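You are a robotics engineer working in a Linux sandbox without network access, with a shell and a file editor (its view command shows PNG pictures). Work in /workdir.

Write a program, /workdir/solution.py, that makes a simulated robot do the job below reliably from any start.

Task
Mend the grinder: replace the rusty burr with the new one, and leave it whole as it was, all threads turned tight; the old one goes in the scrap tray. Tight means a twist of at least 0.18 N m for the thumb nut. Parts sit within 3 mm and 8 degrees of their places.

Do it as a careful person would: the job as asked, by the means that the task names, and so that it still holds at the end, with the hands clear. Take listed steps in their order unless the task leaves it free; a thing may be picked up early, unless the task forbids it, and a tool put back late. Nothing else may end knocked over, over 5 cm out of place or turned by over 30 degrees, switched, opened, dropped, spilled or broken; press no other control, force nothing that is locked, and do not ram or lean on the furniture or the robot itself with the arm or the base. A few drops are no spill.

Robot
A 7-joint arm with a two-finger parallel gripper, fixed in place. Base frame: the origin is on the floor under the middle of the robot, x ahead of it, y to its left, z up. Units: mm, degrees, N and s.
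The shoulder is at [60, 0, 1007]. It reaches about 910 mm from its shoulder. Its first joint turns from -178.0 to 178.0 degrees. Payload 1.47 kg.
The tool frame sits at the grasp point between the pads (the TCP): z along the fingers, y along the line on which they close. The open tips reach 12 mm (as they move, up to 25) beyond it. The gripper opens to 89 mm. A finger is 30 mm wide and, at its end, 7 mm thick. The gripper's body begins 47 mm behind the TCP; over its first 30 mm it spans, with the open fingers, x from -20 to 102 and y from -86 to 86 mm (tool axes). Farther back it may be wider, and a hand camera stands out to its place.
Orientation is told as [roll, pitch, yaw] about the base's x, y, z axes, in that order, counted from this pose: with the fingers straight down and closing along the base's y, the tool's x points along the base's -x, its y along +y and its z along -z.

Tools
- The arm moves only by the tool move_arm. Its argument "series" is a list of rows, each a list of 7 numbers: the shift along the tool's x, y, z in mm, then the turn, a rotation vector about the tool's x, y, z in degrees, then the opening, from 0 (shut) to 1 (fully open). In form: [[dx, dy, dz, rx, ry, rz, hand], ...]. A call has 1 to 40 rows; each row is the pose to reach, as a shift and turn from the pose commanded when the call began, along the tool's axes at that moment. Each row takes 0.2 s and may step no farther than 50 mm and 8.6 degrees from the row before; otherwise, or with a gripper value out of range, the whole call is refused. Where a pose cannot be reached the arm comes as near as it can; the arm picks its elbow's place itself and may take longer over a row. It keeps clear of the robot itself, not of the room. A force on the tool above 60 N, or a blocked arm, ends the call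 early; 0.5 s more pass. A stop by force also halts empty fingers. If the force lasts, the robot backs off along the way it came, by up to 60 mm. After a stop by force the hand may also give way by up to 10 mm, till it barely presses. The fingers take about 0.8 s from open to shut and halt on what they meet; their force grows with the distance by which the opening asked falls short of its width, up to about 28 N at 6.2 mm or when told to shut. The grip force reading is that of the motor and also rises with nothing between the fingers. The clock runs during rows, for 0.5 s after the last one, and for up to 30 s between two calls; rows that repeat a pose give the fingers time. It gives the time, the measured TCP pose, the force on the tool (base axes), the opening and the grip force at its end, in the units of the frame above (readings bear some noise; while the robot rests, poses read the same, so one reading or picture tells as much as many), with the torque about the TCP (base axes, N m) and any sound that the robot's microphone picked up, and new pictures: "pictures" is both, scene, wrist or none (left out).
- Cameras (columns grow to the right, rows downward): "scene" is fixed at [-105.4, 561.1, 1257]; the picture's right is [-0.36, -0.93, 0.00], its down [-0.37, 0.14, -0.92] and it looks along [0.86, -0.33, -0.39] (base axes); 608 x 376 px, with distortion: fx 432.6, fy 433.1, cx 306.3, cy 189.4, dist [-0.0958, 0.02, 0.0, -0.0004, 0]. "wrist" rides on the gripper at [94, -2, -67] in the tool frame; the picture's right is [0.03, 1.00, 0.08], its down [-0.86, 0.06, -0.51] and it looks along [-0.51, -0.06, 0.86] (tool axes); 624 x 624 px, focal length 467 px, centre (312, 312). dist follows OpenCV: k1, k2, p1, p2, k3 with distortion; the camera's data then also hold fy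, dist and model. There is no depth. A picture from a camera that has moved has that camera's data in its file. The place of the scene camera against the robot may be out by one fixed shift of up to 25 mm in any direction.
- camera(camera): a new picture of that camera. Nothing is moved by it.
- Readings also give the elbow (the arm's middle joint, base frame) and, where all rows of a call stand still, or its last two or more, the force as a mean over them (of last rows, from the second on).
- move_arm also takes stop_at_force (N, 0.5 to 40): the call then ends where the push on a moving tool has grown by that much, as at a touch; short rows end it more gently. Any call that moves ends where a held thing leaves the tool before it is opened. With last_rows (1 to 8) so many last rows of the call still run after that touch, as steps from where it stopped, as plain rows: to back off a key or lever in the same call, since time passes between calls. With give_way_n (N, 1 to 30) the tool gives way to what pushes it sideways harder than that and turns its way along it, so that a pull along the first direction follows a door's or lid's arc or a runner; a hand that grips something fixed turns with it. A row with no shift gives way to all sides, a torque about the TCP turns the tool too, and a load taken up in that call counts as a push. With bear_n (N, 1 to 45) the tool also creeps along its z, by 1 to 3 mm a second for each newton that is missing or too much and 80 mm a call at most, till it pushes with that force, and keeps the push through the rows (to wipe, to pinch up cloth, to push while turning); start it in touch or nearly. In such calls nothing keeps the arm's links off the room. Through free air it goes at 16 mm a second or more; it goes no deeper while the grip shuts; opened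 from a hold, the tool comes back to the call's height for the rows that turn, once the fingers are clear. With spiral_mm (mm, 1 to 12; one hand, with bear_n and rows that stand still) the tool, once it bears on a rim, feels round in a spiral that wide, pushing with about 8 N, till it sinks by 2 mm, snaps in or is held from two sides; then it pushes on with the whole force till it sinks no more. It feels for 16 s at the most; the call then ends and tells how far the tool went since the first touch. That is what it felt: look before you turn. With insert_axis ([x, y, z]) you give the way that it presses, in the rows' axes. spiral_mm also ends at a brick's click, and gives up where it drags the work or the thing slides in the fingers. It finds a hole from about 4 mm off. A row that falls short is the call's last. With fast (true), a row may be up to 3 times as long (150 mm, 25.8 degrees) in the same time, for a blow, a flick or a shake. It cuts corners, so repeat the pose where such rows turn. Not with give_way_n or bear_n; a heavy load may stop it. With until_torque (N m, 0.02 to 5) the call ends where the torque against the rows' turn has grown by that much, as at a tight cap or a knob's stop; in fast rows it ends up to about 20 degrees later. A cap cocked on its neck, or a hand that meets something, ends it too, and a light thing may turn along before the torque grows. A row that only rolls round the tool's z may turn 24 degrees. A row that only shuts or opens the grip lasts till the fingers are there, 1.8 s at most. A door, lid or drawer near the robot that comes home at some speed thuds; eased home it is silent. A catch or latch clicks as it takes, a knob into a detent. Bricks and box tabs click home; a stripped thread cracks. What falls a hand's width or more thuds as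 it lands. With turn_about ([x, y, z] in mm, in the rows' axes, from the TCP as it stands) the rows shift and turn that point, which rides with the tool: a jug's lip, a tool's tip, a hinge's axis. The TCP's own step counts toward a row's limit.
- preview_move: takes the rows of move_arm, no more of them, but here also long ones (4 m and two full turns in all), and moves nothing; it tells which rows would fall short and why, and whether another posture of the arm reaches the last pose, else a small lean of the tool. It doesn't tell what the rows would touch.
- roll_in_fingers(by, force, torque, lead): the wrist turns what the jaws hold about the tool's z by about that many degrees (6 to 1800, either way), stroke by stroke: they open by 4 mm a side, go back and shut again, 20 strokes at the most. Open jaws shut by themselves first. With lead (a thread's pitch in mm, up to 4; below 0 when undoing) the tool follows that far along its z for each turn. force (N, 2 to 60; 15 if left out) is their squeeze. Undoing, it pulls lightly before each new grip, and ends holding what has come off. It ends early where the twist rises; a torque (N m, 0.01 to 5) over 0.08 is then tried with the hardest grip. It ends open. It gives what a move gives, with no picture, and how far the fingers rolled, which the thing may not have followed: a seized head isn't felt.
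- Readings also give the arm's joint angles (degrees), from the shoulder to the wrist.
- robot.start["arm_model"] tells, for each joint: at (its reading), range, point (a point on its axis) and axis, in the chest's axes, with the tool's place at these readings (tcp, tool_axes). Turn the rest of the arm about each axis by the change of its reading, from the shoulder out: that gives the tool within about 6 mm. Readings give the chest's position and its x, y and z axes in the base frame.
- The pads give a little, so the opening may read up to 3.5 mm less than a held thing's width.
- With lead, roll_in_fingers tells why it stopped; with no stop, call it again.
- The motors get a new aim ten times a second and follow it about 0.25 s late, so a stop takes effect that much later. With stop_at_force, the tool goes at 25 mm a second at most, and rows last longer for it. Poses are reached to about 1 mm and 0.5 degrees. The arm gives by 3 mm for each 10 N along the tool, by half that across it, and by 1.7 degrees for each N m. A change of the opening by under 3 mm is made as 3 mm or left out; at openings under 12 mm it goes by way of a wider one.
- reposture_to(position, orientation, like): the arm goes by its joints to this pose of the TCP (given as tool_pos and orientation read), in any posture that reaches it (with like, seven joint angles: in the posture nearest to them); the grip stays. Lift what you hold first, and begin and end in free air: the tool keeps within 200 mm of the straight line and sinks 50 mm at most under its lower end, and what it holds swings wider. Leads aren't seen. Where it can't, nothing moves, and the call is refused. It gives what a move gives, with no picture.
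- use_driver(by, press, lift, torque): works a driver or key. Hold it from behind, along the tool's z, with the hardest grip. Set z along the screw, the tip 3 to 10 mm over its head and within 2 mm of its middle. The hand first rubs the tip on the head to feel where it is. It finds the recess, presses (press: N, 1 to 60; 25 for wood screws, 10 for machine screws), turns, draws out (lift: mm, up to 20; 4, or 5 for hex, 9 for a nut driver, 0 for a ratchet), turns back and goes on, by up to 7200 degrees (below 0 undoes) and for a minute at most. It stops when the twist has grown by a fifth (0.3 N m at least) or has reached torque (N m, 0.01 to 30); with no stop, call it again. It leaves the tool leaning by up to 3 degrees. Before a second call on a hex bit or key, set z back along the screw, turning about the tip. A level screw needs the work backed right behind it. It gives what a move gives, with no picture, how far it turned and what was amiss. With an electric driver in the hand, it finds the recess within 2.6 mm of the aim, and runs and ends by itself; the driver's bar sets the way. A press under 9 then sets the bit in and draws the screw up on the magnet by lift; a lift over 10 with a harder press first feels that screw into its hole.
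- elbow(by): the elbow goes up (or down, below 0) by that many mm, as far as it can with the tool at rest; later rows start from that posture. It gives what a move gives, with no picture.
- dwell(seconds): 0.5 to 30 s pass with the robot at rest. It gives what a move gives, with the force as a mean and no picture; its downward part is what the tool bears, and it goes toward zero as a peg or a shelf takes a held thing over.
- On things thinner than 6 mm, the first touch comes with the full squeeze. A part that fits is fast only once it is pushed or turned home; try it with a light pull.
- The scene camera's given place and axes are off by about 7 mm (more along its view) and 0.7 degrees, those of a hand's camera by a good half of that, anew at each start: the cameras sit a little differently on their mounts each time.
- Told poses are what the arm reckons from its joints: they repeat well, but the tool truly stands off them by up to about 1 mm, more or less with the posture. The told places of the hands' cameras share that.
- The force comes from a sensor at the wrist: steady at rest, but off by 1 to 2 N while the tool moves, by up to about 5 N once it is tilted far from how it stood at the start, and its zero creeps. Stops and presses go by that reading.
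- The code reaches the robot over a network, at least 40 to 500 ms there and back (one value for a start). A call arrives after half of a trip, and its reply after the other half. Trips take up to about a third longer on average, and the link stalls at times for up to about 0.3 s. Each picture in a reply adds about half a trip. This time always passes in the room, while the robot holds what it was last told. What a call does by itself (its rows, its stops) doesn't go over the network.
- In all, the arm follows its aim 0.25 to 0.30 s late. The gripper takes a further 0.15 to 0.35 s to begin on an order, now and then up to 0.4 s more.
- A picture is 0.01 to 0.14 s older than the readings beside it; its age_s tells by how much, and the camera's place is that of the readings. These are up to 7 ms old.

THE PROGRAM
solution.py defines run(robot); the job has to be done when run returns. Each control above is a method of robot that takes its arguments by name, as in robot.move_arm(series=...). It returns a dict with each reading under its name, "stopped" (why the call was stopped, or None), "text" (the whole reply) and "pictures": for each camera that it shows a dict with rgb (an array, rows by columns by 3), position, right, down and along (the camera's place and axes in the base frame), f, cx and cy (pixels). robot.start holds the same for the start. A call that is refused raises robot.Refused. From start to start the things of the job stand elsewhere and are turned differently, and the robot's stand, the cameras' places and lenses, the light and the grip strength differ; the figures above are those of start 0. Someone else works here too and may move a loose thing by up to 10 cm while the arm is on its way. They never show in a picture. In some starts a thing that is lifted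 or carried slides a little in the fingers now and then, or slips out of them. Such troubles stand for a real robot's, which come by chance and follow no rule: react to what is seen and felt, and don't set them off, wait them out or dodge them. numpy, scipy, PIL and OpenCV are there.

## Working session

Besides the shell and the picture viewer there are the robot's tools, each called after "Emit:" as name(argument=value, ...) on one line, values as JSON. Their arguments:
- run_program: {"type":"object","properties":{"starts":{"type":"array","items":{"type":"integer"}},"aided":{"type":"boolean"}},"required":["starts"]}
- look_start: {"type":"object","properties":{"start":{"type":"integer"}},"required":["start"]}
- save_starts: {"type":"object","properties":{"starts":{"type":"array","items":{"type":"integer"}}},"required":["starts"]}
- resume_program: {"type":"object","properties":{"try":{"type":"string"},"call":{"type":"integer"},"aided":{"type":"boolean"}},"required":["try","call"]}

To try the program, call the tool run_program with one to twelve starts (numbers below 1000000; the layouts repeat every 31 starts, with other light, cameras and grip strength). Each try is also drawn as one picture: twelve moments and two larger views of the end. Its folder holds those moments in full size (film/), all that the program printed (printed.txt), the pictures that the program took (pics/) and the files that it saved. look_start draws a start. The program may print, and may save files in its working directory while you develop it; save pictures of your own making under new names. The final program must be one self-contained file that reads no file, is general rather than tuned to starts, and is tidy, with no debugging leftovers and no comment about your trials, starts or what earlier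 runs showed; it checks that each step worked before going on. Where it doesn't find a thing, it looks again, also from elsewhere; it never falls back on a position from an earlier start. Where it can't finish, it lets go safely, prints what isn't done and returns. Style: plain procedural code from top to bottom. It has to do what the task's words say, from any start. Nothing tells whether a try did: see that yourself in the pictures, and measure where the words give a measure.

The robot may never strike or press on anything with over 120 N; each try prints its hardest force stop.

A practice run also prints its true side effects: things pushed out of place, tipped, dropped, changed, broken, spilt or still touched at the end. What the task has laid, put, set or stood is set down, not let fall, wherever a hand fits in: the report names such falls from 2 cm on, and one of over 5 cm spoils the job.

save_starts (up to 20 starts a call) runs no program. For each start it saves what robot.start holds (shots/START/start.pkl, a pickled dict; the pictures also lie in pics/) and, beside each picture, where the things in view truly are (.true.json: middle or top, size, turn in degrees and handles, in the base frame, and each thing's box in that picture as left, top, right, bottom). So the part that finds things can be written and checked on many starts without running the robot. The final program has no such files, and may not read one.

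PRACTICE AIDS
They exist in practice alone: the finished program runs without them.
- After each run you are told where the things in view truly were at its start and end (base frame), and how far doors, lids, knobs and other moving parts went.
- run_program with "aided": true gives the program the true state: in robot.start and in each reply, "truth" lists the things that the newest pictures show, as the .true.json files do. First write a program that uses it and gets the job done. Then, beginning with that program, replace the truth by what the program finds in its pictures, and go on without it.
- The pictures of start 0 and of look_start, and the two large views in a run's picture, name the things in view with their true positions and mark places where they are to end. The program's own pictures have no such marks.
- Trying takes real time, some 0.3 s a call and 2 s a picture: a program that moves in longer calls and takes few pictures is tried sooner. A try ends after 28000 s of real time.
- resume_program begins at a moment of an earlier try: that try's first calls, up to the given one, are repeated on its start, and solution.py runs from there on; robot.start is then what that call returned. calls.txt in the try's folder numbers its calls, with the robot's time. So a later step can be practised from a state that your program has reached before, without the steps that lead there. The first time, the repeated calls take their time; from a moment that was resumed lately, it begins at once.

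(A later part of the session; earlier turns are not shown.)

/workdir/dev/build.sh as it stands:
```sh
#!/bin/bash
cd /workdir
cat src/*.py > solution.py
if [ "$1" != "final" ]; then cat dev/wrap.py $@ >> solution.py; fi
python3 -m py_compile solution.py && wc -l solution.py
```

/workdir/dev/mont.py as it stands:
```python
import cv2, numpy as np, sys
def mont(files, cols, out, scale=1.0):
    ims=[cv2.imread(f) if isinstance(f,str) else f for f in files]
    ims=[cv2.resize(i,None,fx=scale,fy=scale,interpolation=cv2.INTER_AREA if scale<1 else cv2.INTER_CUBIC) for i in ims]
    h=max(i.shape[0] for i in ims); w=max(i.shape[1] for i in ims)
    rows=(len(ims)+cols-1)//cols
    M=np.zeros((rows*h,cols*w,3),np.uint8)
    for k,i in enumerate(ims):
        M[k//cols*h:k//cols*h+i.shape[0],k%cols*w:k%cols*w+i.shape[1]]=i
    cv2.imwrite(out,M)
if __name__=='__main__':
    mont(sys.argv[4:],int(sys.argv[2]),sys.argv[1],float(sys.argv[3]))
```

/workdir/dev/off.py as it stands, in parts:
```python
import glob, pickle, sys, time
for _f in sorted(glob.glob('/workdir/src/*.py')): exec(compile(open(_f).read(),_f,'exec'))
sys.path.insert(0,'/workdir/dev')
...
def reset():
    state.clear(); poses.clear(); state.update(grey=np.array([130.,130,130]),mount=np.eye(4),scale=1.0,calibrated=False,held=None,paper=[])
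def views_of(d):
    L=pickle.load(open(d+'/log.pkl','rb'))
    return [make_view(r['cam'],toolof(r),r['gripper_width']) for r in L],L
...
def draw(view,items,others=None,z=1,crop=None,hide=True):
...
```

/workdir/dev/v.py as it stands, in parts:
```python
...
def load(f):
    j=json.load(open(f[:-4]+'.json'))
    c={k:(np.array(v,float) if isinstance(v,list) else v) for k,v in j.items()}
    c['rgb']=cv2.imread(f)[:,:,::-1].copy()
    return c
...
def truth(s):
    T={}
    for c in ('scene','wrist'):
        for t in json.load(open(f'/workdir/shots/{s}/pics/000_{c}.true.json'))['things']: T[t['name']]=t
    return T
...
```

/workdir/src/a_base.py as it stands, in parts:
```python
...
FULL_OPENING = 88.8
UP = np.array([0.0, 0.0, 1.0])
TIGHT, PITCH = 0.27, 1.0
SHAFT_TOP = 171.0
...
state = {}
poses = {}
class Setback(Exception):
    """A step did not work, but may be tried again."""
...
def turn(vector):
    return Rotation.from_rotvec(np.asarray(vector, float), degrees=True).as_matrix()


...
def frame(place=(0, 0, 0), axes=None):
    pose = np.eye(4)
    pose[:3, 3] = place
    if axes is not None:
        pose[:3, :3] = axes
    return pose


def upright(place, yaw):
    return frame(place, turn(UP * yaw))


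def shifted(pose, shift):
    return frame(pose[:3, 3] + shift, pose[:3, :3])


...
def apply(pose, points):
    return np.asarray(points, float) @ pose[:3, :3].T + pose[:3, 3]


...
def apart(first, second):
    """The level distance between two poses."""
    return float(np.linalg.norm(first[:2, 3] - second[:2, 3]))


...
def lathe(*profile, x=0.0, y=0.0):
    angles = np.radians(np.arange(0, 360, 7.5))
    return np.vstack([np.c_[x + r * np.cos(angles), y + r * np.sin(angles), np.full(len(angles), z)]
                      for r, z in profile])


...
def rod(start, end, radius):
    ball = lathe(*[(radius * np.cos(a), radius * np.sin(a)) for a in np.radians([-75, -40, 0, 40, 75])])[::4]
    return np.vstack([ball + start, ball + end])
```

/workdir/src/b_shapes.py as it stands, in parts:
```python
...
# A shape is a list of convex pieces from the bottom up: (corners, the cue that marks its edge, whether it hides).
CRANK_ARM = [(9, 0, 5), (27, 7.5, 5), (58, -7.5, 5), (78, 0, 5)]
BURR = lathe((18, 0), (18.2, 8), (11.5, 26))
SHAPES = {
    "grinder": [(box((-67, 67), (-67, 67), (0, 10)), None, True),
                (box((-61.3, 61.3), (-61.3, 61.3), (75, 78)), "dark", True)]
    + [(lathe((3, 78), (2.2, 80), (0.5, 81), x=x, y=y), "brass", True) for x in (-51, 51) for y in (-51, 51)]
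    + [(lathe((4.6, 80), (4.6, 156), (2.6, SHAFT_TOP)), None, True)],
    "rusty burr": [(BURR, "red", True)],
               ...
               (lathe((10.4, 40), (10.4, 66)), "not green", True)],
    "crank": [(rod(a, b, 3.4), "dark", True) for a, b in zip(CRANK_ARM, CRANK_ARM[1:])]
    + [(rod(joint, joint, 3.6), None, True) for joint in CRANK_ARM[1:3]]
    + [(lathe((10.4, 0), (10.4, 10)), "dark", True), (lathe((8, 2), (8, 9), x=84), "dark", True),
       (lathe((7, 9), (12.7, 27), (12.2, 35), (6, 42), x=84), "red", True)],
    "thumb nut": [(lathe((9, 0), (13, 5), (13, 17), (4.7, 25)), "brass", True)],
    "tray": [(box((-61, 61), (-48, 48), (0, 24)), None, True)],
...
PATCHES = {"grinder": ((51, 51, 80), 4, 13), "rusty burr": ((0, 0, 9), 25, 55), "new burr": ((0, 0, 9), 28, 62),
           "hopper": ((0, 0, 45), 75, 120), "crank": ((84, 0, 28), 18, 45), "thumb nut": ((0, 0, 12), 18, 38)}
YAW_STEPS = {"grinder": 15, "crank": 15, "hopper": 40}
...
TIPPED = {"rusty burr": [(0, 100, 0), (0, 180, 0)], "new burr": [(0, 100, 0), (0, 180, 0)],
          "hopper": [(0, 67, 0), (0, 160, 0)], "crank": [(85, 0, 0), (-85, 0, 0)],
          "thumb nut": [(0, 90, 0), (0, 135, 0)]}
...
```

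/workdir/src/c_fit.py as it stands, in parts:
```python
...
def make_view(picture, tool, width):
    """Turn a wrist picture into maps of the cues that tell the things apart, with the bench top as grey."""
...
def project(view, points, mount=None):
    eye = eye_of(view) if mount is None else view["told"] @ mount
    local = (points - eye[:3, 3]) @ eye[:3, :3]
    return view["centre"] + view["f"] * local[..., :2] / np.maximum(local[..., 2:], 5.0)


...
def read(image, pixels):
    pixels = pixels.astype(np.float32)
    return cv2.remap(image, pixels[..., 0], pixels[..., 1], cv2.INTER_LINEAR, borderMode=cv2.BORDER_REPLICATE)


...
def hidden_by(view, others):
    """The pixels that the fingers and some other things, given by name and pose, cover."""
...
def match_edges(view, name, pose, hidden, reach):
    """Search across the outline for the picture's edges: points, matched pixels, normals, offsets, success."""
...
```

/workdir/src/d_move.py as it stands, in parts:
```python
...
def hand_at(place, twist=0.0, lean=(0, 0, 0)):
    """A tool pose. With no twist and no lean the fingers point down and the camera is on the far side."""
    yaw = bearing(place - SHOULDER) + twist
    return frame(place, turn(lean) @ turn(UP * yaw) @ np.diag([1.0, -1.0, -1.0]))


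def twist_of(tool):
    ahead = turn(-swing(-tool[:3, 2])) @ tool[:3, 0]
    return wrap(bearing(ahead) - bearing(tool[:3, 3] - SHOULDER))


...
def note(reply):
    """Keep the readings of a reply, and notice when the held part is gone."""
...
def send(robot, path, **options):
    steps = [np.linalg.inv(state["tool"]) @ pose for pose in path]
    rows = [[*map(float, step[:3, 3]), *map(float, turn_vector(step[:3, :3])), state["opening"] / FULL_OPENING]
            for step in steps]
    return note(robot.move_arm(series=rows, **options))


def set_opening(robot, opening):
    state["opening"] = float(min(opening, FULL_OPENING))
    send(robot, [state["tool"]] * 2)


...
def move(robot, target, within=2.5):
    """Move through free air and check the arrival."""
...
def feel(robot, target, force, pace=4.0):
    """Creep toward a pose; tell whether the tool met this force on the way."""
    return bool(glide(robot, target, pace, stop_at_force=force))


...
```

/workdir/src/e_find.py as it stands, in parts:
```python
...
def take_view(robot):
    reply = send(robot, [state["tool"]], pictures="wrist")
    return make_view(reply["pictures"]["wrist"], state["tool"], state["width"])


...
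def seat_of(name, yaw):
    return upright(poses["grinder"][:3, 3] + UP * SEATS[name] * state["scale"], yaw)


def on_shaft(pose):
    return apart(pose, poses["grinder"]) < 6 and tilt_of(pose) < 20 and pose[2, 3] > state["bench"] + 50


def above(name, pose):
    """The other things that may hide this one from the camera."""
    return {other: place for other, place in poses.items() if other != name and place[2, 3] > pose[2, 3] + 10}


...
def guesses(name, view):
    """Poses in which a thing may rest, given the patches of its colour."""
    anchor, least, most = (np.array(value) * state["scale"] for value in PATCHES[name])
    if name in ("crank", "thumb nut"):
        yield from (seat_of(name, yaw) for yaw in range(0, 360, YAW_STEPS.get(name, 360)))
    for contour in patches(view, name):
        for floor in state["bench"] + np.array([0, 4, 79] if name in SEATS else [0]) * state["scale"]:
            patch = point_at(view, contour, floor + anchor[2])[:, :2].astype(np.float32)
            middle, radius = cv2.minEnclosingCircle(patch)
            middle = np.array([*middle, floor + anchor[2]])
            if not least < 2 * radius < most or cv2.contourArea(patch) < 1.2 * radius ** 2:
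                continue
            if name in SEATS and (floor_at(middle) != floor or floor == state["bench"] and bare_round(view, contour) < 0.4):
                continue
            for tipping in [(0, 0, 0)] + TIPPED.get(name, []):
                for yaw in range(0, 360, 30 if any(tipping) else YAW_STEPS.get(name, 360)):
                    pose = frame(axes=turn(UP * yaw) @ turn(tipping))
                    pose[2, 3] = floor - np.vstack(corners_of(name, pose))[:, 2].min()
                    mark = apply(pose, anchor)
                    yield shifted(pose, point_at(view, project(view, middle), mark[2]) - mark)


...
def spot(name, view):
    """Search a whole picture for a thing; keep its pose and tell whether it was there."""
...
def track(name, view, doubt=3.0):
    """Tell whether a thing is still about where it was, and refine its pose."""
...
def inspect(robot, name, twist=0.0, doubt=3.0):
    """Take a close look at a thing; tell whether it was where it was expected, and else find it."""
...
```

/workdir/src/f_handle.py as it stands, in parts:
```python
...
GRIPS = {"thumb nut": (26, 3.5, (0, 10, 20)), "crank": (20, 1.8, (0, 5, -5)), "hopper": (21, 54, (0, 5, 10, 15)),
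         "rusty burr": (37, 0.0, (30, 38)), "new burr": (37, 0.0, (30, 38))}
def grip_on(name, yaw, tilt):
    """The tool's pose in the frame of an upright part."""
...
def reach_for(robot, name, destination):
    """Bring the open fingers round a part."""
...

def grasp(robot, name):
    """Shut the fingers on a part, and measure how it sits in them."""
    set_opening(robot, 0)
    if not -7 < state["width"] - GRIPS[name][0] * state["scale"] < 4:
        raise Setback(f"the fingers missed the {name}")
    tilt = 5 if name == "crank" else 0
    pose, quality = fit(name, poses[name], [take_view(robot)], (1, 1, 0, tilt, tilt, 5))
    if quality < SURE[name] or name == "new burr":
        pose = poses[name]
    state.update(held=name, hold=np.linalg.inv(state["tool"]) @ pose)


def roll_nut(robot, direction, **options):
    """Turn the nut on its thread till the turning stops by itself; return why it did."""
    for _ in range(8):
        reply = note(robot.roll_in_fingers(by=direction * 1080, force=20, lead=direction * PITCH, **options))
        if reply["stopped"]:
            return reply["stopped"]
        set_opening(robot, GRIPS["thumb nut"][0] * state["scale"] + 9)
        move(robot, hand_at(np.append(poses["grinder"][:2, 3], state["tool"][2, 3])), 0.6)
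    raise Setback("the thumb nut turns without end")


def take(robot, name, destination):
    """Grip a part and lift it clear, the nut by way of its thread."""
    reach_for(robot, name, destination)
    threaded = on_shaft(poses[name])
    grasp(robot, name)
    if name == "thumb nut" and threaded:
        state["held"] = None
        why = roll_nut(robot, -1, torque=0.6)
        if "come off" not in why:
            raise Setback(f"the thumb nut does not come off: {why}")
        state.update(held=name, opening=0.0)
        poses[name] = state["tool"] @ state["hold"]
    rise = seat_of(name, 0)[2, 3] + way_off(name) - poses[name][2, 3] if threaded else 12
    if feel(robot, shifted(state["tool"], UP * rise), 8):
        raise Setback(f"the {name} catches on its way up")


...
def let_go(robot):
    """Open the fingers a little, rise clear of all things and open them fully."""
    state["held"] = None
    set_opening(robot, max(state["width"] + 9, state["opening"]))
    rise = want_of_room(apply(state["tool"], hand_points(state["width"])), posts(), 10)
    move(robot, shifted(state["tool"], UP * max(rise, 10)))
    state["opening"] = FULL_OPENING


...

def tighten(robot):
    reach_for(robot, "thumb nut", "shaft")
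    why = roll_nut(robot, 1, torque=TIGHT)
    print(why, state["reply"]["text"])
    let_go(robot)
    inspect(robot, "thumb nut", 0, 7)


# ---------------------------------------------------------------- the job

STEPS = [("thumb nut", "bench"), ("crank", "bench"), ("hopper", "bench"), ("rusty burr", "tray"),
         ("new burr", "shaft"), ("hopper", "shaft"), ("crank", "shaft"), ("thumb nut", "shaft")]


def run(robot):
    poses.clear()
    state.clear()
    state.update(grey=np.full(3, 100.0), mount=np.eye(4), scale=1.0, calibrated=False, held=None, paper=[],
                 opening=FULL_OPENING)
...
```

View /workdir/runs/014_start13/film.png

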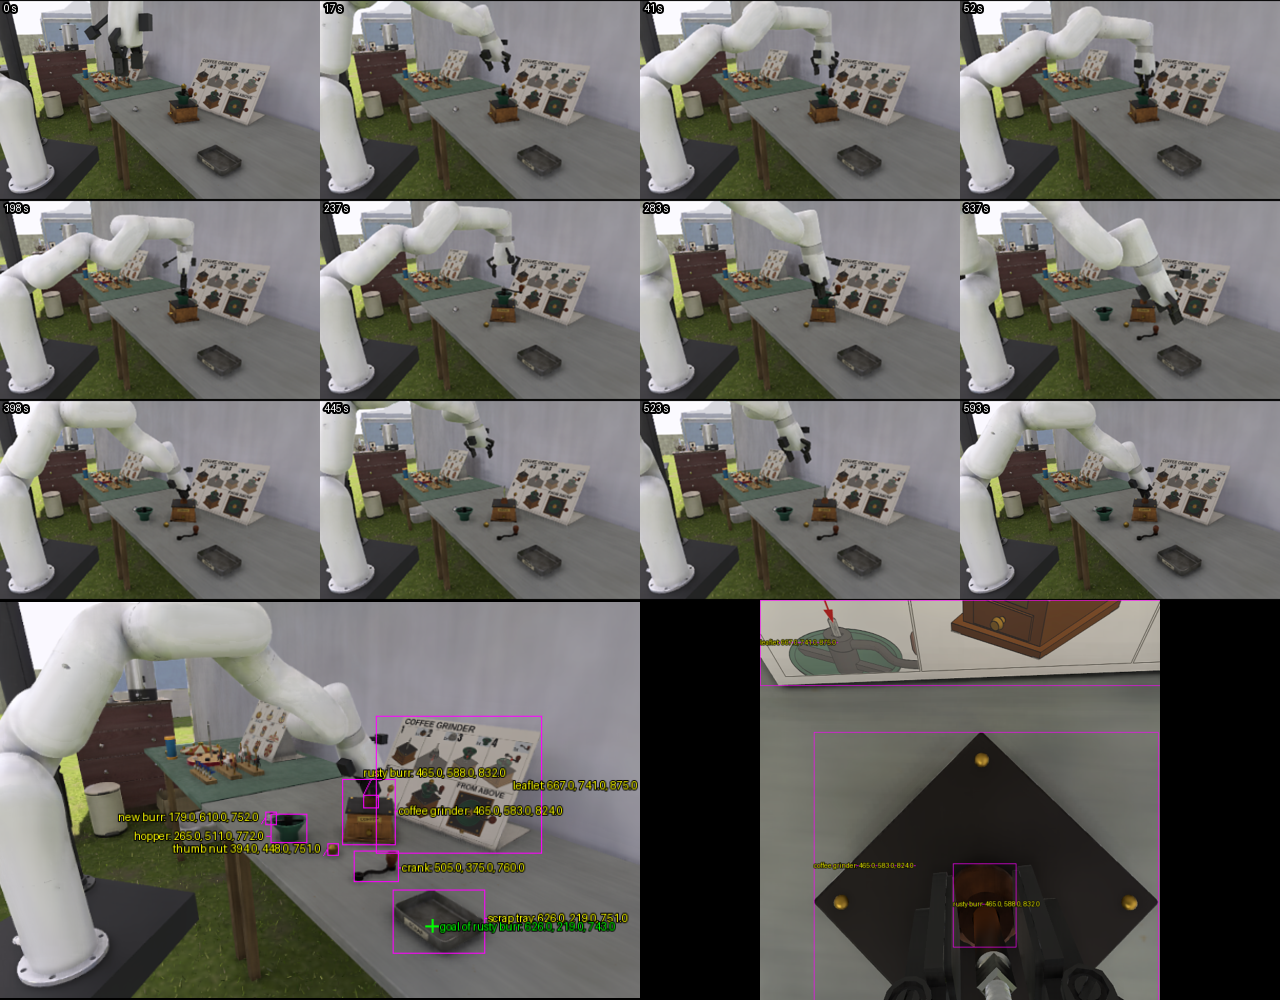

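```bash
cd /workdir && cat >> dev/off.py <<'E'
import os
def load_run(d):
    D=pickle.load(open(d+'/dev.pkl','rb')); D['dir']=d; D['cache']={}; return D
def view_at(D,n):
    for i,(k,pic,tool,width,grey) in enumerate(D['views']):
        if k==n:
            if i not in D['cache']:
                state['grey']=grey.copy(); pic=dict(pic); pic['rgb']=cv2.imread(f"{D['dir']}/pics/{n:03d}_wrist.png")[:,:,::-1]
                D['cache'][i]=make_view(pic,tool,width); D['cache'][i]['id']=i
            return D['cache'][i]
def best_fit(D,n,name):
    F=[f for f in D['fits'] if f[0]==n and f[1]==name]; f=max(F,key=lambda f:f[5])
    state.update(mount=f[6],scale=f[7],calibrated=True); return f
def show_fit(D,n,name,z=2,crop=380):
    f=best_fit(D,n,name); im=draw(view_at(D,n),{name:f[4]},f[8],z=z,crop=crop)
    cv2.putText(im,'%d %s %.2f'%(n,name,f[5]),(3,14),0,0.5,(0,255,255)); return im
E
cat > dev/sf.py <<'E'
exec(open('/workdir/dev/off.py').read())
reset(); ims=[]
N={'n':'thumb nut','c':'crank','h':'hopper','r':'rusty burr','b':'new burr','g':'grinder','w':'grinder with hopper'}
for a in sys.argv[1:]:
    if '_start' in a: D=load_run('/workdir/runs/'+a); continue
    n,name,*z=a.split(':'); ims.append(show_fit(D,int(n),N[name],float(z[0]) if z else 2))
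mont(ims,4,'/tmp/m.png')
E
python3 dev/sf.py 014_start13 19:n:3 27:n 48:n:3 63:c:1 69:c:0.7 74:c:0.7 80:c:1 105:r 90:h:1 95:h:1 101:h:1 014_start4 27:n
```

```text
[ WARN:0@0.190] global loadsave.cpp:275 findDecoder imread_('/workdir/runs/014_start13/pics/019_wrist.png'): can't open/read file: check file path/integrity
Traceback (most recent call last):
  File "/workdir/dev/sf.py", line 6, in <module>
    n,name,*z=a.split(':'); ims.append(show_fit(D,int(n),N[name],float(z[0]) if z else 2))
                                       ~~~~~~~~^^^^^^^^^^^^^^^^^^^^^^^^^^^^^^^^^^^^^^^^^^
  File "<string>", line 44, in show_fit
  File "<string>", line 37, in view_at
TypeError: 'NoneType' object is not subscriptable
```

View /tmp/m.png

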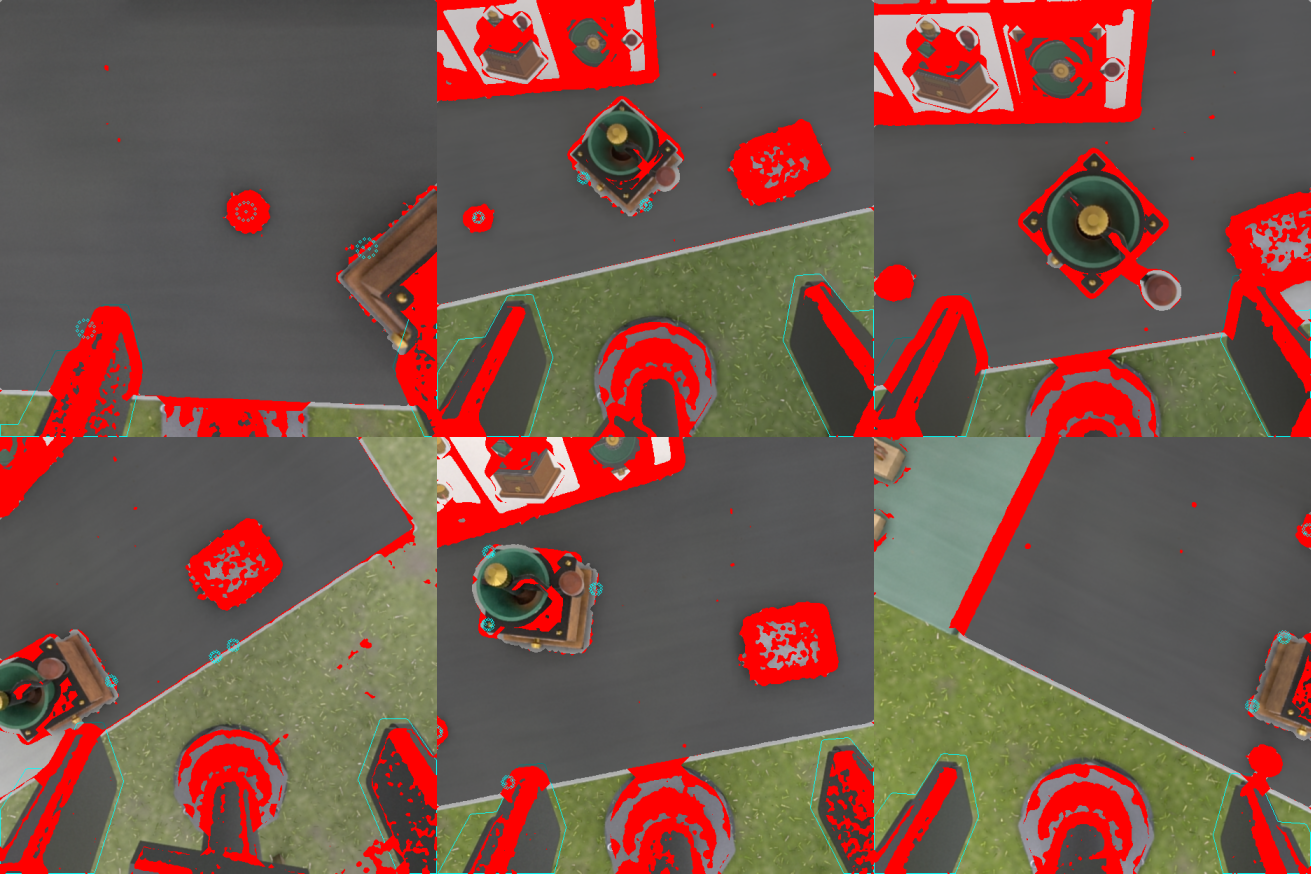

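```bash
cd /workdir && ls runs/014_start13/pics | grep png | tr '\n' ' '; head -22 runs/014_start13/calls.txt | cut -c1-120; grep -n pictures runs/014_start13/moves.txt | cut -c1-12 | tr '\n' ' '
```

```text
000_scene.png 000_wrist.png 002_wrist.png 005_wrist.png 007_wrist.png 010_wrist.png 013_wrist.png 015_wrist.png 018_wrist.png 022_wrist.png 025_wrist.png 035_wrist.png 057_wrist.png 059_wrist.png 061_wrist.png 065_wrist.png 067_wrist.png 069_wrist.png 072_wrist.png 074_wrist.png 076_wrist.png 078_wrist.png 085_wrist.png 091_wrist.png 097_wrist.png 100_wrist.png 108_wrist.png 114_wrist.png 120_wrist.png 123_wrist.png 125_wrist.png 127_wrist.png 129_wrist.png 131_wrist.png 133_wrist.png 136_wrist.png 146_wrist.png 148_wrist.png 151_wrist.png 153_wrist.png 155_wrist.png 157_wrist.png 169_wrist.png 171_wrist.png 173_wrist.png 175_wrist.png 177_wrist.png 181_wrist.png 193_wrist.png 195_wrist.png 198_wrist.png 200_wrist.png 202_wrist.png 204_wrist.png 206_wrist.png 208_wrist.png 210_wrist.png 212_wrist.png 215_wrist.png 225_wrist.png 227_wrist.png 229_wrist.png 232_wrist.png 244_wrist.png 246_wrist.png 248_wrist.png 250_wrist.png 253_wrist.png 255_wrist.png 257_wrist.png 259_wrist.png 261_wrist.png 263_wrist.png 265_wrist.png 278_wrist.png 280_wrist.png 282_wrist.png 284_wrist.png 286_wrist.png 289_wrist.png 1 3.4 s reposture_to
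2 4.3 s move_arm
3 5.8 s reposture_to
4 6.6 s move_arm
5 9.6 s reposture_to
6 11.2 s move_arm
7 14.3 s move_arm
8 15.2 s move_arm
9 16.6 s move_arm
10 17.4 s move_arm
11 19.5 s move_arm
12 20.3 s move_arm
13 25.1 s move_arm
14 25.9 s move_arm
15 31.7 s move_arm
16 34.8 s move_arm
17 35.6 s move_arm
18 41.4 s move_arm
19 42.2 s move_arm
20 43.8 s move_arm
21 44.7 s move_arm
22 45.5 s move_arm
2:  2     4  4:  4     7  6:  6    11  8:  8    15  10: 10    17 12: 12    20 14: 14    26 17: 17    36 19: 19    42 27: 27    53 44: 44   226 46: 46   228 48: 48   231 51: 51   238 53: 53   244 55: 55   247 57: 57   255 59: 59   262 61: 61   264 63: 63   268 69: 69   277 74: 74   287 80: 80   296 82: 82   300 90: 90   310 95: 95   324 101:101   33 103:103   33 105:105   34 107:107   34 109:109   34 111:111   35 113:113   35 115:115   35 125:125   37 127:127   37 129:129   37 131:131   38 133:133   38 135:135   38 146:146   40 148:148   40 150:150   41 152:152   41 154:154   41 157:157   42 169:169   43 171:171   44 173:173   44 175:175   44 177:177   45 179:179   45 181:181   45 183:183   46 185:185   46 187:187   46 189:189   47 199:199   48 201:201   48 203:203   49 205:205   49 217:217   51 219:219   51 221:221   52 223:223   52 225:225   52 227:227   53 229:229   53 231:231   53 233:233   54 235:235   54 237:237   54 249:249   56 251:251   56 253:253   57 255:255   57 257:257   57 259:259   58 
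```

```bash
cd /workdir && python3 - <<'E'
p='dev/off.py'; s=open(p).read()
s=s.replace('''cv2.imread(f"{D['dir']}/pics/{n:03d}_wrist.png")''','''cv2.imread([f for f in sorted(glob.glob(D['dir']+'/pics/*_wrist.png'),key=lambda f:int(os.path.basename(f).split('_')[0])) if '/000_' not in f][i])''')
open(p,'w').write(s)
E
python3 dev/sf.py 014_start13 19:n:3 27:n 48:n:3 63:c:1 69:c:0.7 74:c:0.7 80:c:1 105:r 90:h:1 95:h:1 101:h:1 014_start4 27:n
```

```text
(no output)
```

View /tmp/m.png

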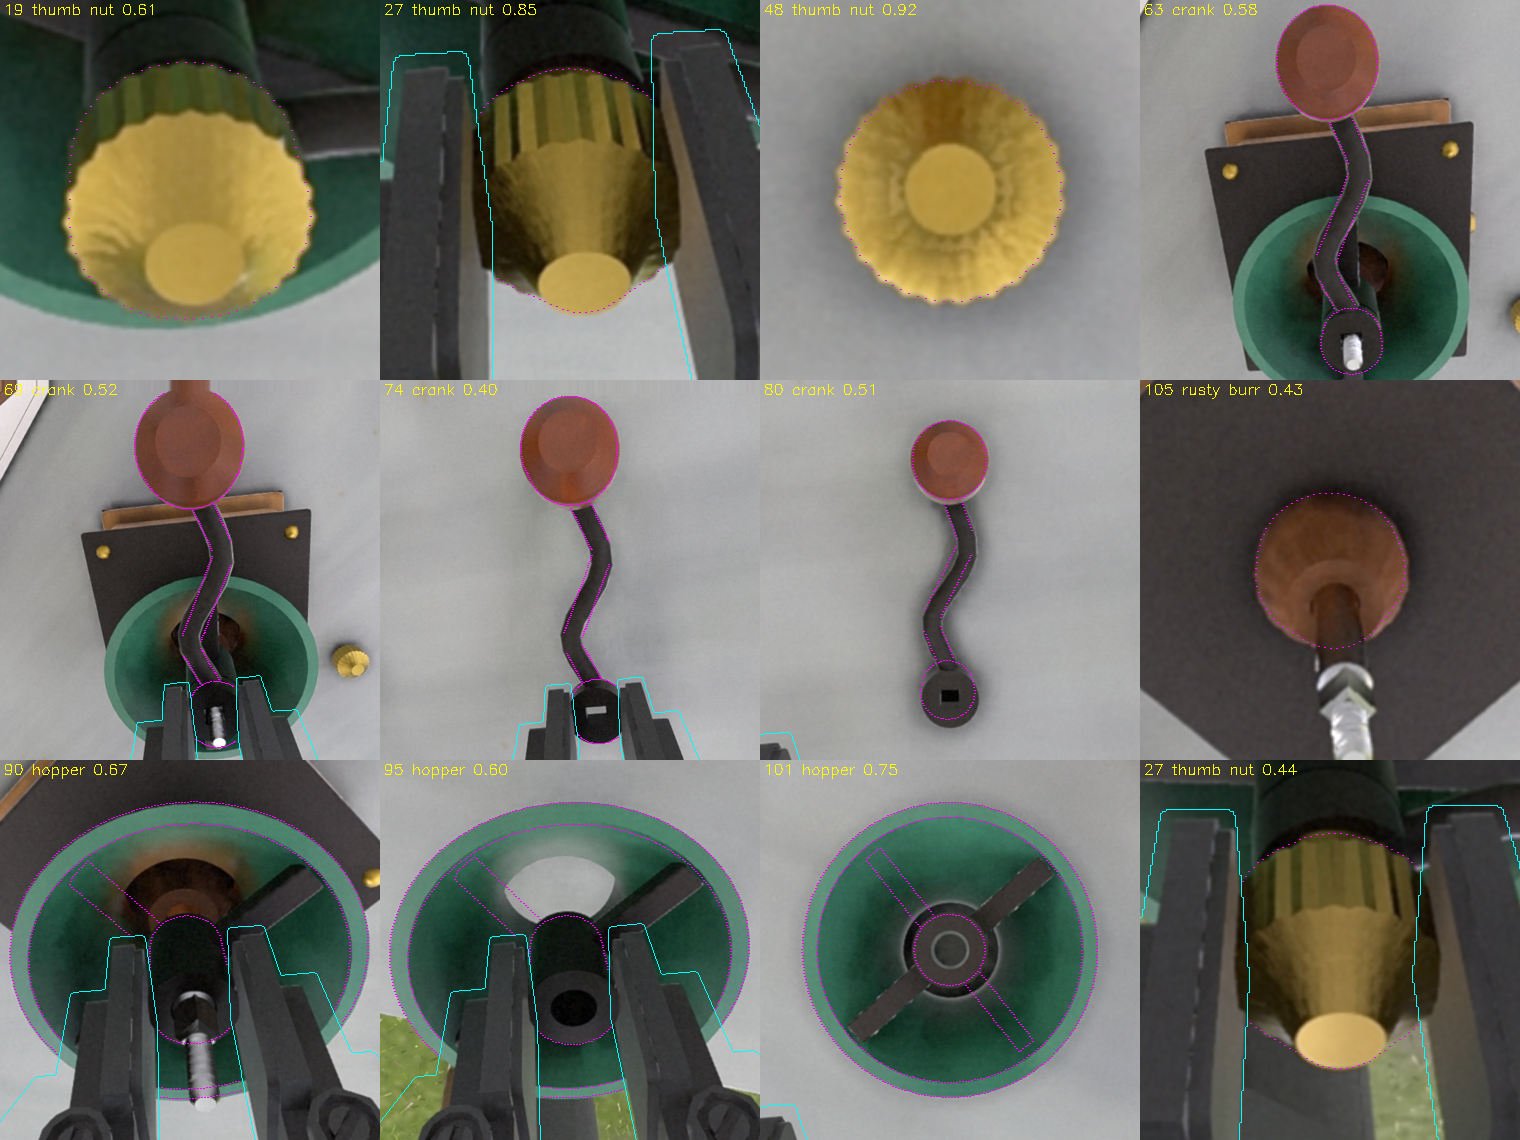

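```bash
cd /workdir && cat > dev/refine.py <<'E'
exec(open('/workdir/dev/off.py').read())
from scipy.optimize import least_squares
def refine(name,make,x0,sig,groups,rounds=4,reaches=(8,5,4,3)):
    """groups: dict(pose,views,mount,scale,others,slack)"""
    x=np.array(x0,float); sig=np.array(sig,float)*np.ones(len(x))
    for it in range(rounds):
        sh=make(x); SHAPES[name]=sh
        J=[np.stack([(make(x+1e-3*e)[k][0]-sh[k][0])/1e-3 for e in np.eye(len(x))],-1) for k in range(len(sh))]
        M=[]
        for gi,g in enumerate(groups):
            state.update(mount=g['mount'],scale=g['scale'],calibrated=True); g.setdefault('y',np.zeros(6))
            P=frame(g['pose'][:3,3]+g['y'][:3],turn(g['y'][3:])@g['pose'][:3,:3])
            for v in g['views']:
                m=hidden_by(v,g['others'] or {})
                for k in range(len(sh)):
                    if not sh[k][1]: continue
                    SHAPES['_']=[(c,cue if j==k else None,h) for j,(c,cue,h) in enumerate(sh)]
                    pts,tg,no,_,good=match_edges(v,'_',P,m,reaches[it])
                    if not good.any(): continue
                    pts,tg,no=pts[good],tg[good],no[good]; C=sh[k][0]
                    o=cv2.convexHull(project(v,apply(P,C*g['scale'])).astype(np.float32),returnPoints=False)[:,0]; A=C[o]; B=C[np.roll(o,-1)]
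                    t=np.clip(((pts[:,None]-A)*(B-A)).sum(2)/(((B-A)**2).sum(1)+1e-9),0,1); d=np.linalg.norm(A+t[...,None]*(B-A)-pts[:,None],axis=2); e=d.argmin(1); t=t[np.arange(len(e)),e][:,None,None]
                    M.append((gi,v,pts,J[k][o[e]]*(1-t)+J[k][np.roll(o,-1)[e]]*t,tg,no))
        def res(u):
            dx=u[:len(x)]; Y=u[len(x):].reshape(-1,6); out=[(x+dx-x0)/sig]
            Ps=[frame(g['pose'][:3,3]+y[:3],turn(y[3:])@g['pose'][:3,:3]) for g,y in zip(groups,Y)]
            for gi,v,pts,Jp,tg,no in M:
                r=((project(v,apply(Ps[gi],(pts+Jp@dx)*groups[gi]['scale']),groups[gi]['mount'])-tg)*no).sum(1)
                out.append(np.sign(r)*np.sqrt(np.log1p(r*r))/2)
            out+=[y/np.maximum(g['slack'],1e-2) for g,y in zip(groups,Y)]
            return np.concatenate(out)
        r=least_squares(res,np.concatenate([np.zeros(len(x))]+[g['y'] for g in groups]),max_nfev=8)
        x=x+r.x[:len(x)]
        for g,y in zip(groups,r.x[len(x):].reshape(-1,6)): g['y']=y; g['fit']=frame(g['pose'][:3,3]+y[:3],turn(y[3:])@g['pose'][:3,:3])
        print(it,len(r.fun),round(2*np.median(abs(r.fun)),3),np.round(x,1).tolist())
    SHAPES[name]=make(x); return x
E
cat > dev/r_crank.py <<'E'
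exec(open('/workdir/dev/refine.py').read())
CAL=pickle.load(open('dev/cal.pkl','rb')); G=[]
for s in CAL:
    reset(); V,L=views_of(f'runs/013_start{s}'); T=pickle.load(open(f'runs/013_start{s}/truth.pkl','rb'))
    g,sc,m=CAL[s]
    G.append(dict(pose=g@frame(UP*146*sc,turn((0,T['crank']['tilt'],0))),views=V[4:9],mount=m,scale=sc,others={'thumb nut':g@frame(UP*156*sc)},slack=(.2,.2,.05,1,1,2)))
    G[-1]['pose'][2,3]+=10*np.radians(T['crank']['tilt'])
D=load_run('runs/014_start13')
for n,pose,sl in ((63,upright((457.7,577.3,739.5+146*.995+1.4),6)@frame(axes=turn((0,8,0))),(.5,.5,.1,1,1,2)),(80,upright((472,347,739.5),41),(3,3,.05,.3,.3,2))):
    f=best_fit(D,n,'crank'); G.append(dict(pose=pose,views=[view_at(D,n)],mount=f[6],scale=f[7],others=None,slack=sl))
def make(x):
    arm=[(9,x[0],x[9]),(x[1],x[2],x[9]),(x[3],x[4],x[9]),(x[5],x[6],x[9]),(80,x[7],x[9])]
    return ([(rod(a,b,x[8]),'dark',True) for a,b in zip(arm,arm[1:])]+[(rod(j,j,x[8]+.2),None,True) for j in arm[1:-1]]
     +[(lathe((x[10],0),(x[10],10)),'dark',True),(lathe((x[11],x[12]),(x[11],10),x=x[13]),'dark',True),
       (lathe((x[14],10),(x[15],x[16]),(x[17],x[18]),(x[19],x[20]),x=x[13]),'red',True)])
x=refine('crank',make,[1,26,6.5,52,-5,61,-6,0,3.7,5,10.4,8,1,85,7,12.7,27,12.2,35,6,42],[2,3,2,3,2,3,2,2,1,1,1,1,1,2,1,1,2,1,2,1,.5],G)
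for g in G: print(g['y'])
ims=[]
for g,vi in ((G[0],2),(G[1],3),(G[2],2),(G[3],3),(G[4],2),(G[6],3),(G[-2],0),(G[-1],0)):
    state.update(mount=g['mount'],scale=g['scale']); ims.append(draw(g['views'][vi],{'crank':g['fit']},g['others'],z=1.4 if vi else 1.1,crop=380))
mont(ims,4,'/tmp/m.png')
E
time python3 dev/r_crank.py
```

```text
0 9670 0.606 [-0.1, 29.9, 8.6, 53.8, -7.0, 61.9, -7.3, -0.1, 3.6, 3.9, 11.0, 9.9, 0.3, 85.7, 8.2, 12.5, 26.4, 12.7, 36.0, 6.9, 42.8]
1 10269 0.524 [0.2, 29.7, 8.6, 53.0, -7.0, 62.6, -7.0, -0.0, 3.6, 3.8, 11.1, 9.9, 0.0, 85.8, 8.7, 12.3, 25.5, 12.8, 35.9, 6.7, 42.8]
2 10206 0.506 [0.2, 29.7, 8.6, 53.0, -7.1, 63.1, -6.9, 0.1, 3.6, 3.7, 11.1, 9.9, -0.1, 85.8, 8.8, 12.1, 24.4, 12.8, 35.7, 6.7, 42.7]
3 10152 0.496 [0.2, 29.7, 8.6, 53.1, -7.1, 63.4, -6.8, 0.1, 3.6, 3.7, 11.1, 9.9, -0.1, 85.8, 8.9, 11.9, 23.0, 12.8, 35.7, 6.7, 42.7]
[ 0.08 -0.12  0.01  0.46 -0.04 -0.04]
[-0.02 -0.23  0.    0.17  0.23 -0.07]
[-0.04 -0.15  0.    0.54 -0.25  0.03]
[-0.16  0.08 -0.01  0.14  0.19 -0.02]
[-0.15  0.14 -0.01 -0.37  0.3   0.11]
[-0.05  0.07  0.    0.66 -0.13  0.13]
[-0.02  0.02  0.    0.69 -0.   -0.14]
[-0.08  0.04 -0.02  0.64  0.12  0.37]
[-0.1   0.08 -0.01 -0.17 -0.35  0.01]
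[-0.02 -0.03 -0.01  0.09  0.33 -0.09]
[ 0.17 -0.09  0.    0.12  0.16 -0.03]
[-0.15  0.04 -0.01  0.14  0.66 -0.06]
[-0.27 -0.02  0.02  0.04 -0.4  -0.01]
[-0.67 -0.59 -0.   -0.    0.05 -0.35]
real	0m37.085s
user	0m42.141s
sys	0m1.200s
```

View /tmp/m.png

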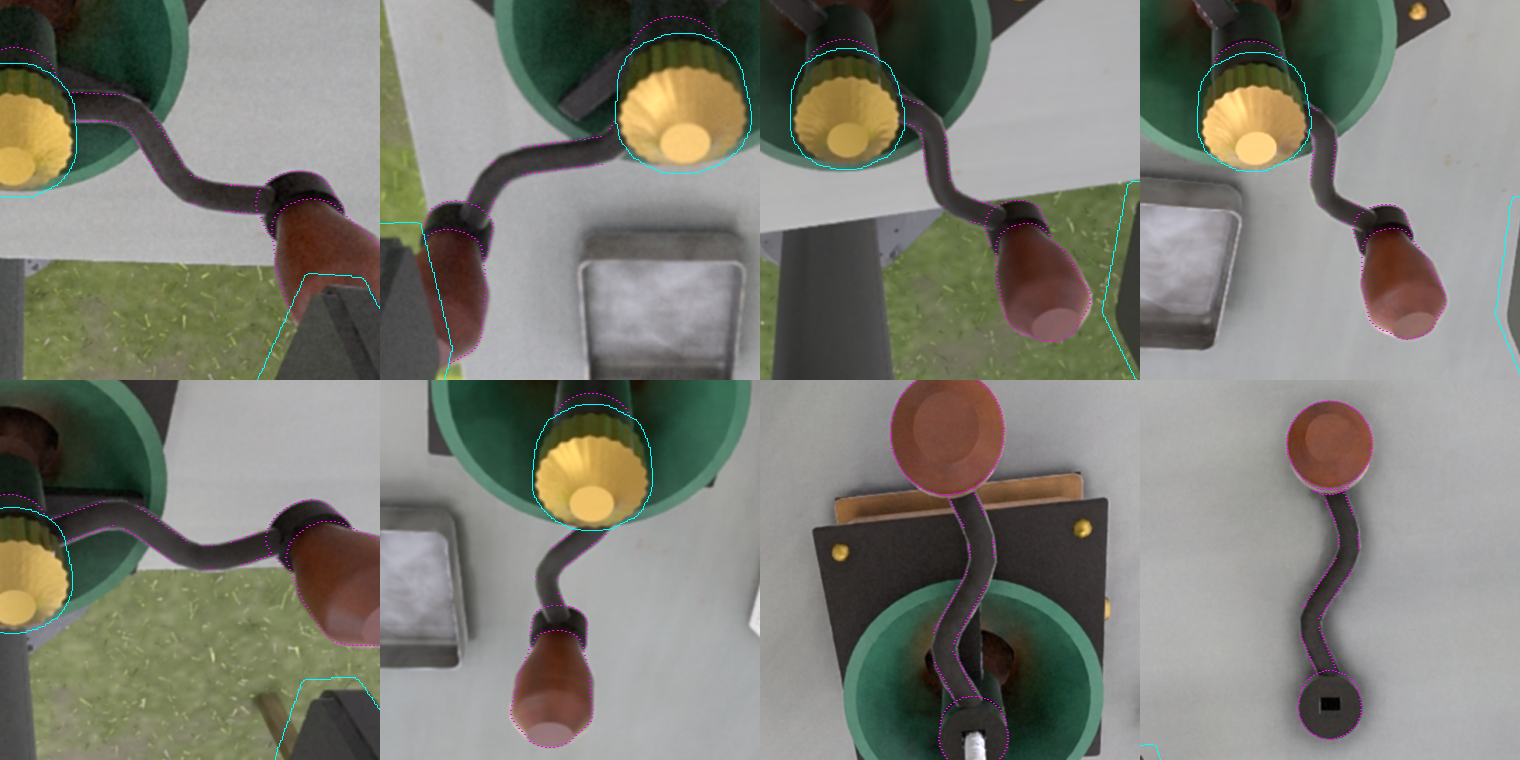

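```bash
cd /workdir && cat > dev/ed.py <<'E'
import glob
def sub(old,new,count=1):
    hits=[p for p in glob.glob('/workdir/src/*.py') if old in open(p).read()]
    assert len(hits)==1,(hits,old[:60])
    s=open(hits[0]).read(); assert s.count(old)==count,(s.count(old),old[:60])
    open(hits[0],'w').write(s.replace(old,new))
def fn(name,new):
    """replace a whole top-level function"""
    hits=[p for p in glob.glob('/workdir/src/*.py') if f'def {name}(' in open(p).read()]
    assert len(hits)==1,(hits,name)
    s=open(hits[0]).read(); a=s.index(f'def {name}('); b=s.find('\n\n\n',a); b=len(s) if b<0 else b+3
    open(hits[0],'w').write(s[:a]+(new.strip('\n')+('\n\n\n' if name!='run' else '\n') if new else '')+s[b:])
E
python3 - <<'E'
exec(open('/workdir/dev/ed.py').read())
sub('CRANK_ARM = [(9, 0, 5), (27, 7.5, 5), (58, -7.5, 5), (78, 0, 5)]','CRANK_ARM = [(9, 0.2, 3.7), (29.7, 8.6, 3.7), (53.1, -7.1, 3.7), (63.4, -6.8, 3.7), (80, 0, 3.7)]')
sub('''[(rod(a, b, 3.4), "dark", True) for a, b in zip(CRANK_ARM, CRANK_ARM[1:])]
    + [(rod(joint, joint, 3.6), None, True) for joint in CRANK_ARM[1:3]]
    + [(lathe((10.4, 0), (10.4, 10)), "dark", True), (lathe((8, 2), (8, 9), x=84), "dark", True),
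       (lathe((7, 9), (12.7, 27), (12.2, 35), (6, 42), x=84), "red", True)],
    "thumb nut": [(lathe((9, 0), (13, 5), (13, 17), (4.7, 25)), "brass", True)],''','''[(rod(a, b, 3.6), "dark", True) for a, b in zip(CRANK_ARM, CRANK_ARM[1:])]
    + [(rod(joint, joint, 3.8), None, True) for joint in CRANK_ARM[1:-1]]
    + [(lathe((11.1, 0), (11.1, 10)), "dark", True), (lathe((9.9, 0), (9.9, 10), x=85.8), "dark", True),
       (lathe((8.9, 10), (11.9, 23), (12.8, 35.7), (6.7, 42.7), x=85.8), "red", True)],
    "thumb nut": [(lathe((9, 0), (13, 5), (13, 17)), "brass", True), (lathe((7, 21), (4.7, 25)), "brass", True)],''')
sub('lathe((18, 0), (18.2, 8), (11.5, 26))','lathe((18, 0), (18.8, 8), (12.5, 26))')
sub('((84, 0, 28), 18, 45)','((86, 0, 28), 18, 45)')
sub('''for tipping in [(0, 0, 0)] + TIPPED.get(name, []):''','''for tipping in [(0, 0, 0)] + ([] if on_shaft(frame(middle)) else TIPPED.get(name, [])):''')
fn('roll_nut','''
def roll(robot, angle, step=24.0, **options):
    """Turn the upright tool about its own axis, anticlockwise as seen from above."""
    count = max(int(np.ceil(abs(angle) / step)), 1)
    rows = [[0, 0, 0, 0, 0, float(-angle * k / count), state["opening"] / FULL_OPENING] for k in range(1, count + 1)]
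    return note(robot.move_arm(series=rows, **options))["stopped"]


def regrip_nut(robot, twist):
    """Let go of the nut, wind the wrist to this twist, and grip again on the shaft's axis."""
    set_opening(robot, GRIPS["thumb nut"][0] * state["scale"] + 10)
    roll(robot, twist - twist_of(state["tool"]))
    view = take_view(robot)
    if not track("grinder", view) and not (spot("grinder", view) and apart(poses["grinder"], state["tool"]) < 5):
        raise Setback("the grinder has shifted")
    track("thumb nut", view, 2)
    place = np.append(poses["grinder"][:2, 3], (poses["thumb nut"] @ grip_on("thumb nut", 0, 0))[2, 3])
    move(robot, hand_at(place, twist), 0.5)
    set_opening(robot, 0)
    if abs(state["width"] - GRIPS["thumb nut"][0] * state["scale"]) > 4:
        raise Setback("the fingers missed the thumb nut")


def bear_down(robot, depth):
    send(robot, [shifted(state["tool"], -UP * depth * share) for share in (0.33, 0.67, 1.0)])


def unscrew(robot):
    """Undo the nut stroke by stroke till a light pull lifts it. The grinder is held down while it breaks loose."""
    regrip_nut(robot, 0)
    bear_down(robot, 5)
    for _ in range(6):
        roll(robot, 5, 5)
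    bear_down(robot, -5)
    for _ in range(18):
        regrip_nut(robot, -STROKE / 2)
        hold = np.linalg.inv(state["tool"]) @ poses["thumb nut"]
        roll(robot, STROKE)
        free = not feel(robot, shifted(state["tool"], UP * 5), 4, 0.8)
        poses["thumb nut"] = state["tool"] @ hold
        if free:
            state.update(held="thumb nut", hold=hold)
            return
    raise Setback("the thumb nut does not come off")
''')
sub('''    grasp(robot, name)
    if name == "thumb nut" and threaded:
        state["held"] = None
        why = roll_nut(robot, -1, torque=0.6)
        if "come off" not in why:
            raise Setback(f"the thumb nut does not come off: {why}")
        state.update(held=name, opening=0.0)
        poses[name] = state["tool"] @ state["hold"]
''','''    if name == "thumb nut" and threaded:
        unscrew(robot)
    else:
        grasp(robot, name)
''')
fn('tighten','''
def tighten(robot):
    reach_for(robot, "thumb nut", "shaft")
    for _ in range(18):
        regrip_nut(robot, STROKE / 2)
        bear_down(robot, 1.5)
        if roll(robot, -STROKE, 24 if poses["thumb nut"][2, 3] > seat_of("thumb nut", 0)[2, 3] + 3 else 8, until_torque=0.1):
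            break
    regrip_nut(robot, 45)
    bear_down(robot, 5)
    for _ in range(30):
        roll(robot, -3, 3)
        if abs(state["reply"]["ft_torque"][2]) > TIGHT:
            break
    bear_down(robot, -5)
    let_go(robot)
    inspect(robot, "thumb nut", 0, 7)
''')
sub('TIGHT, PITCH = 0.27, 1.0','TIGHT, STROKE = 0.27, 264.0')
sub('''    set_opening(robot, max(state["width"] + 9, state["opening"]))''','''    set_opening(robot, max(state["width"] + 9, state["opening"], 30))''')
E
dev/build.sh
```

```text
1131 solution.py
```

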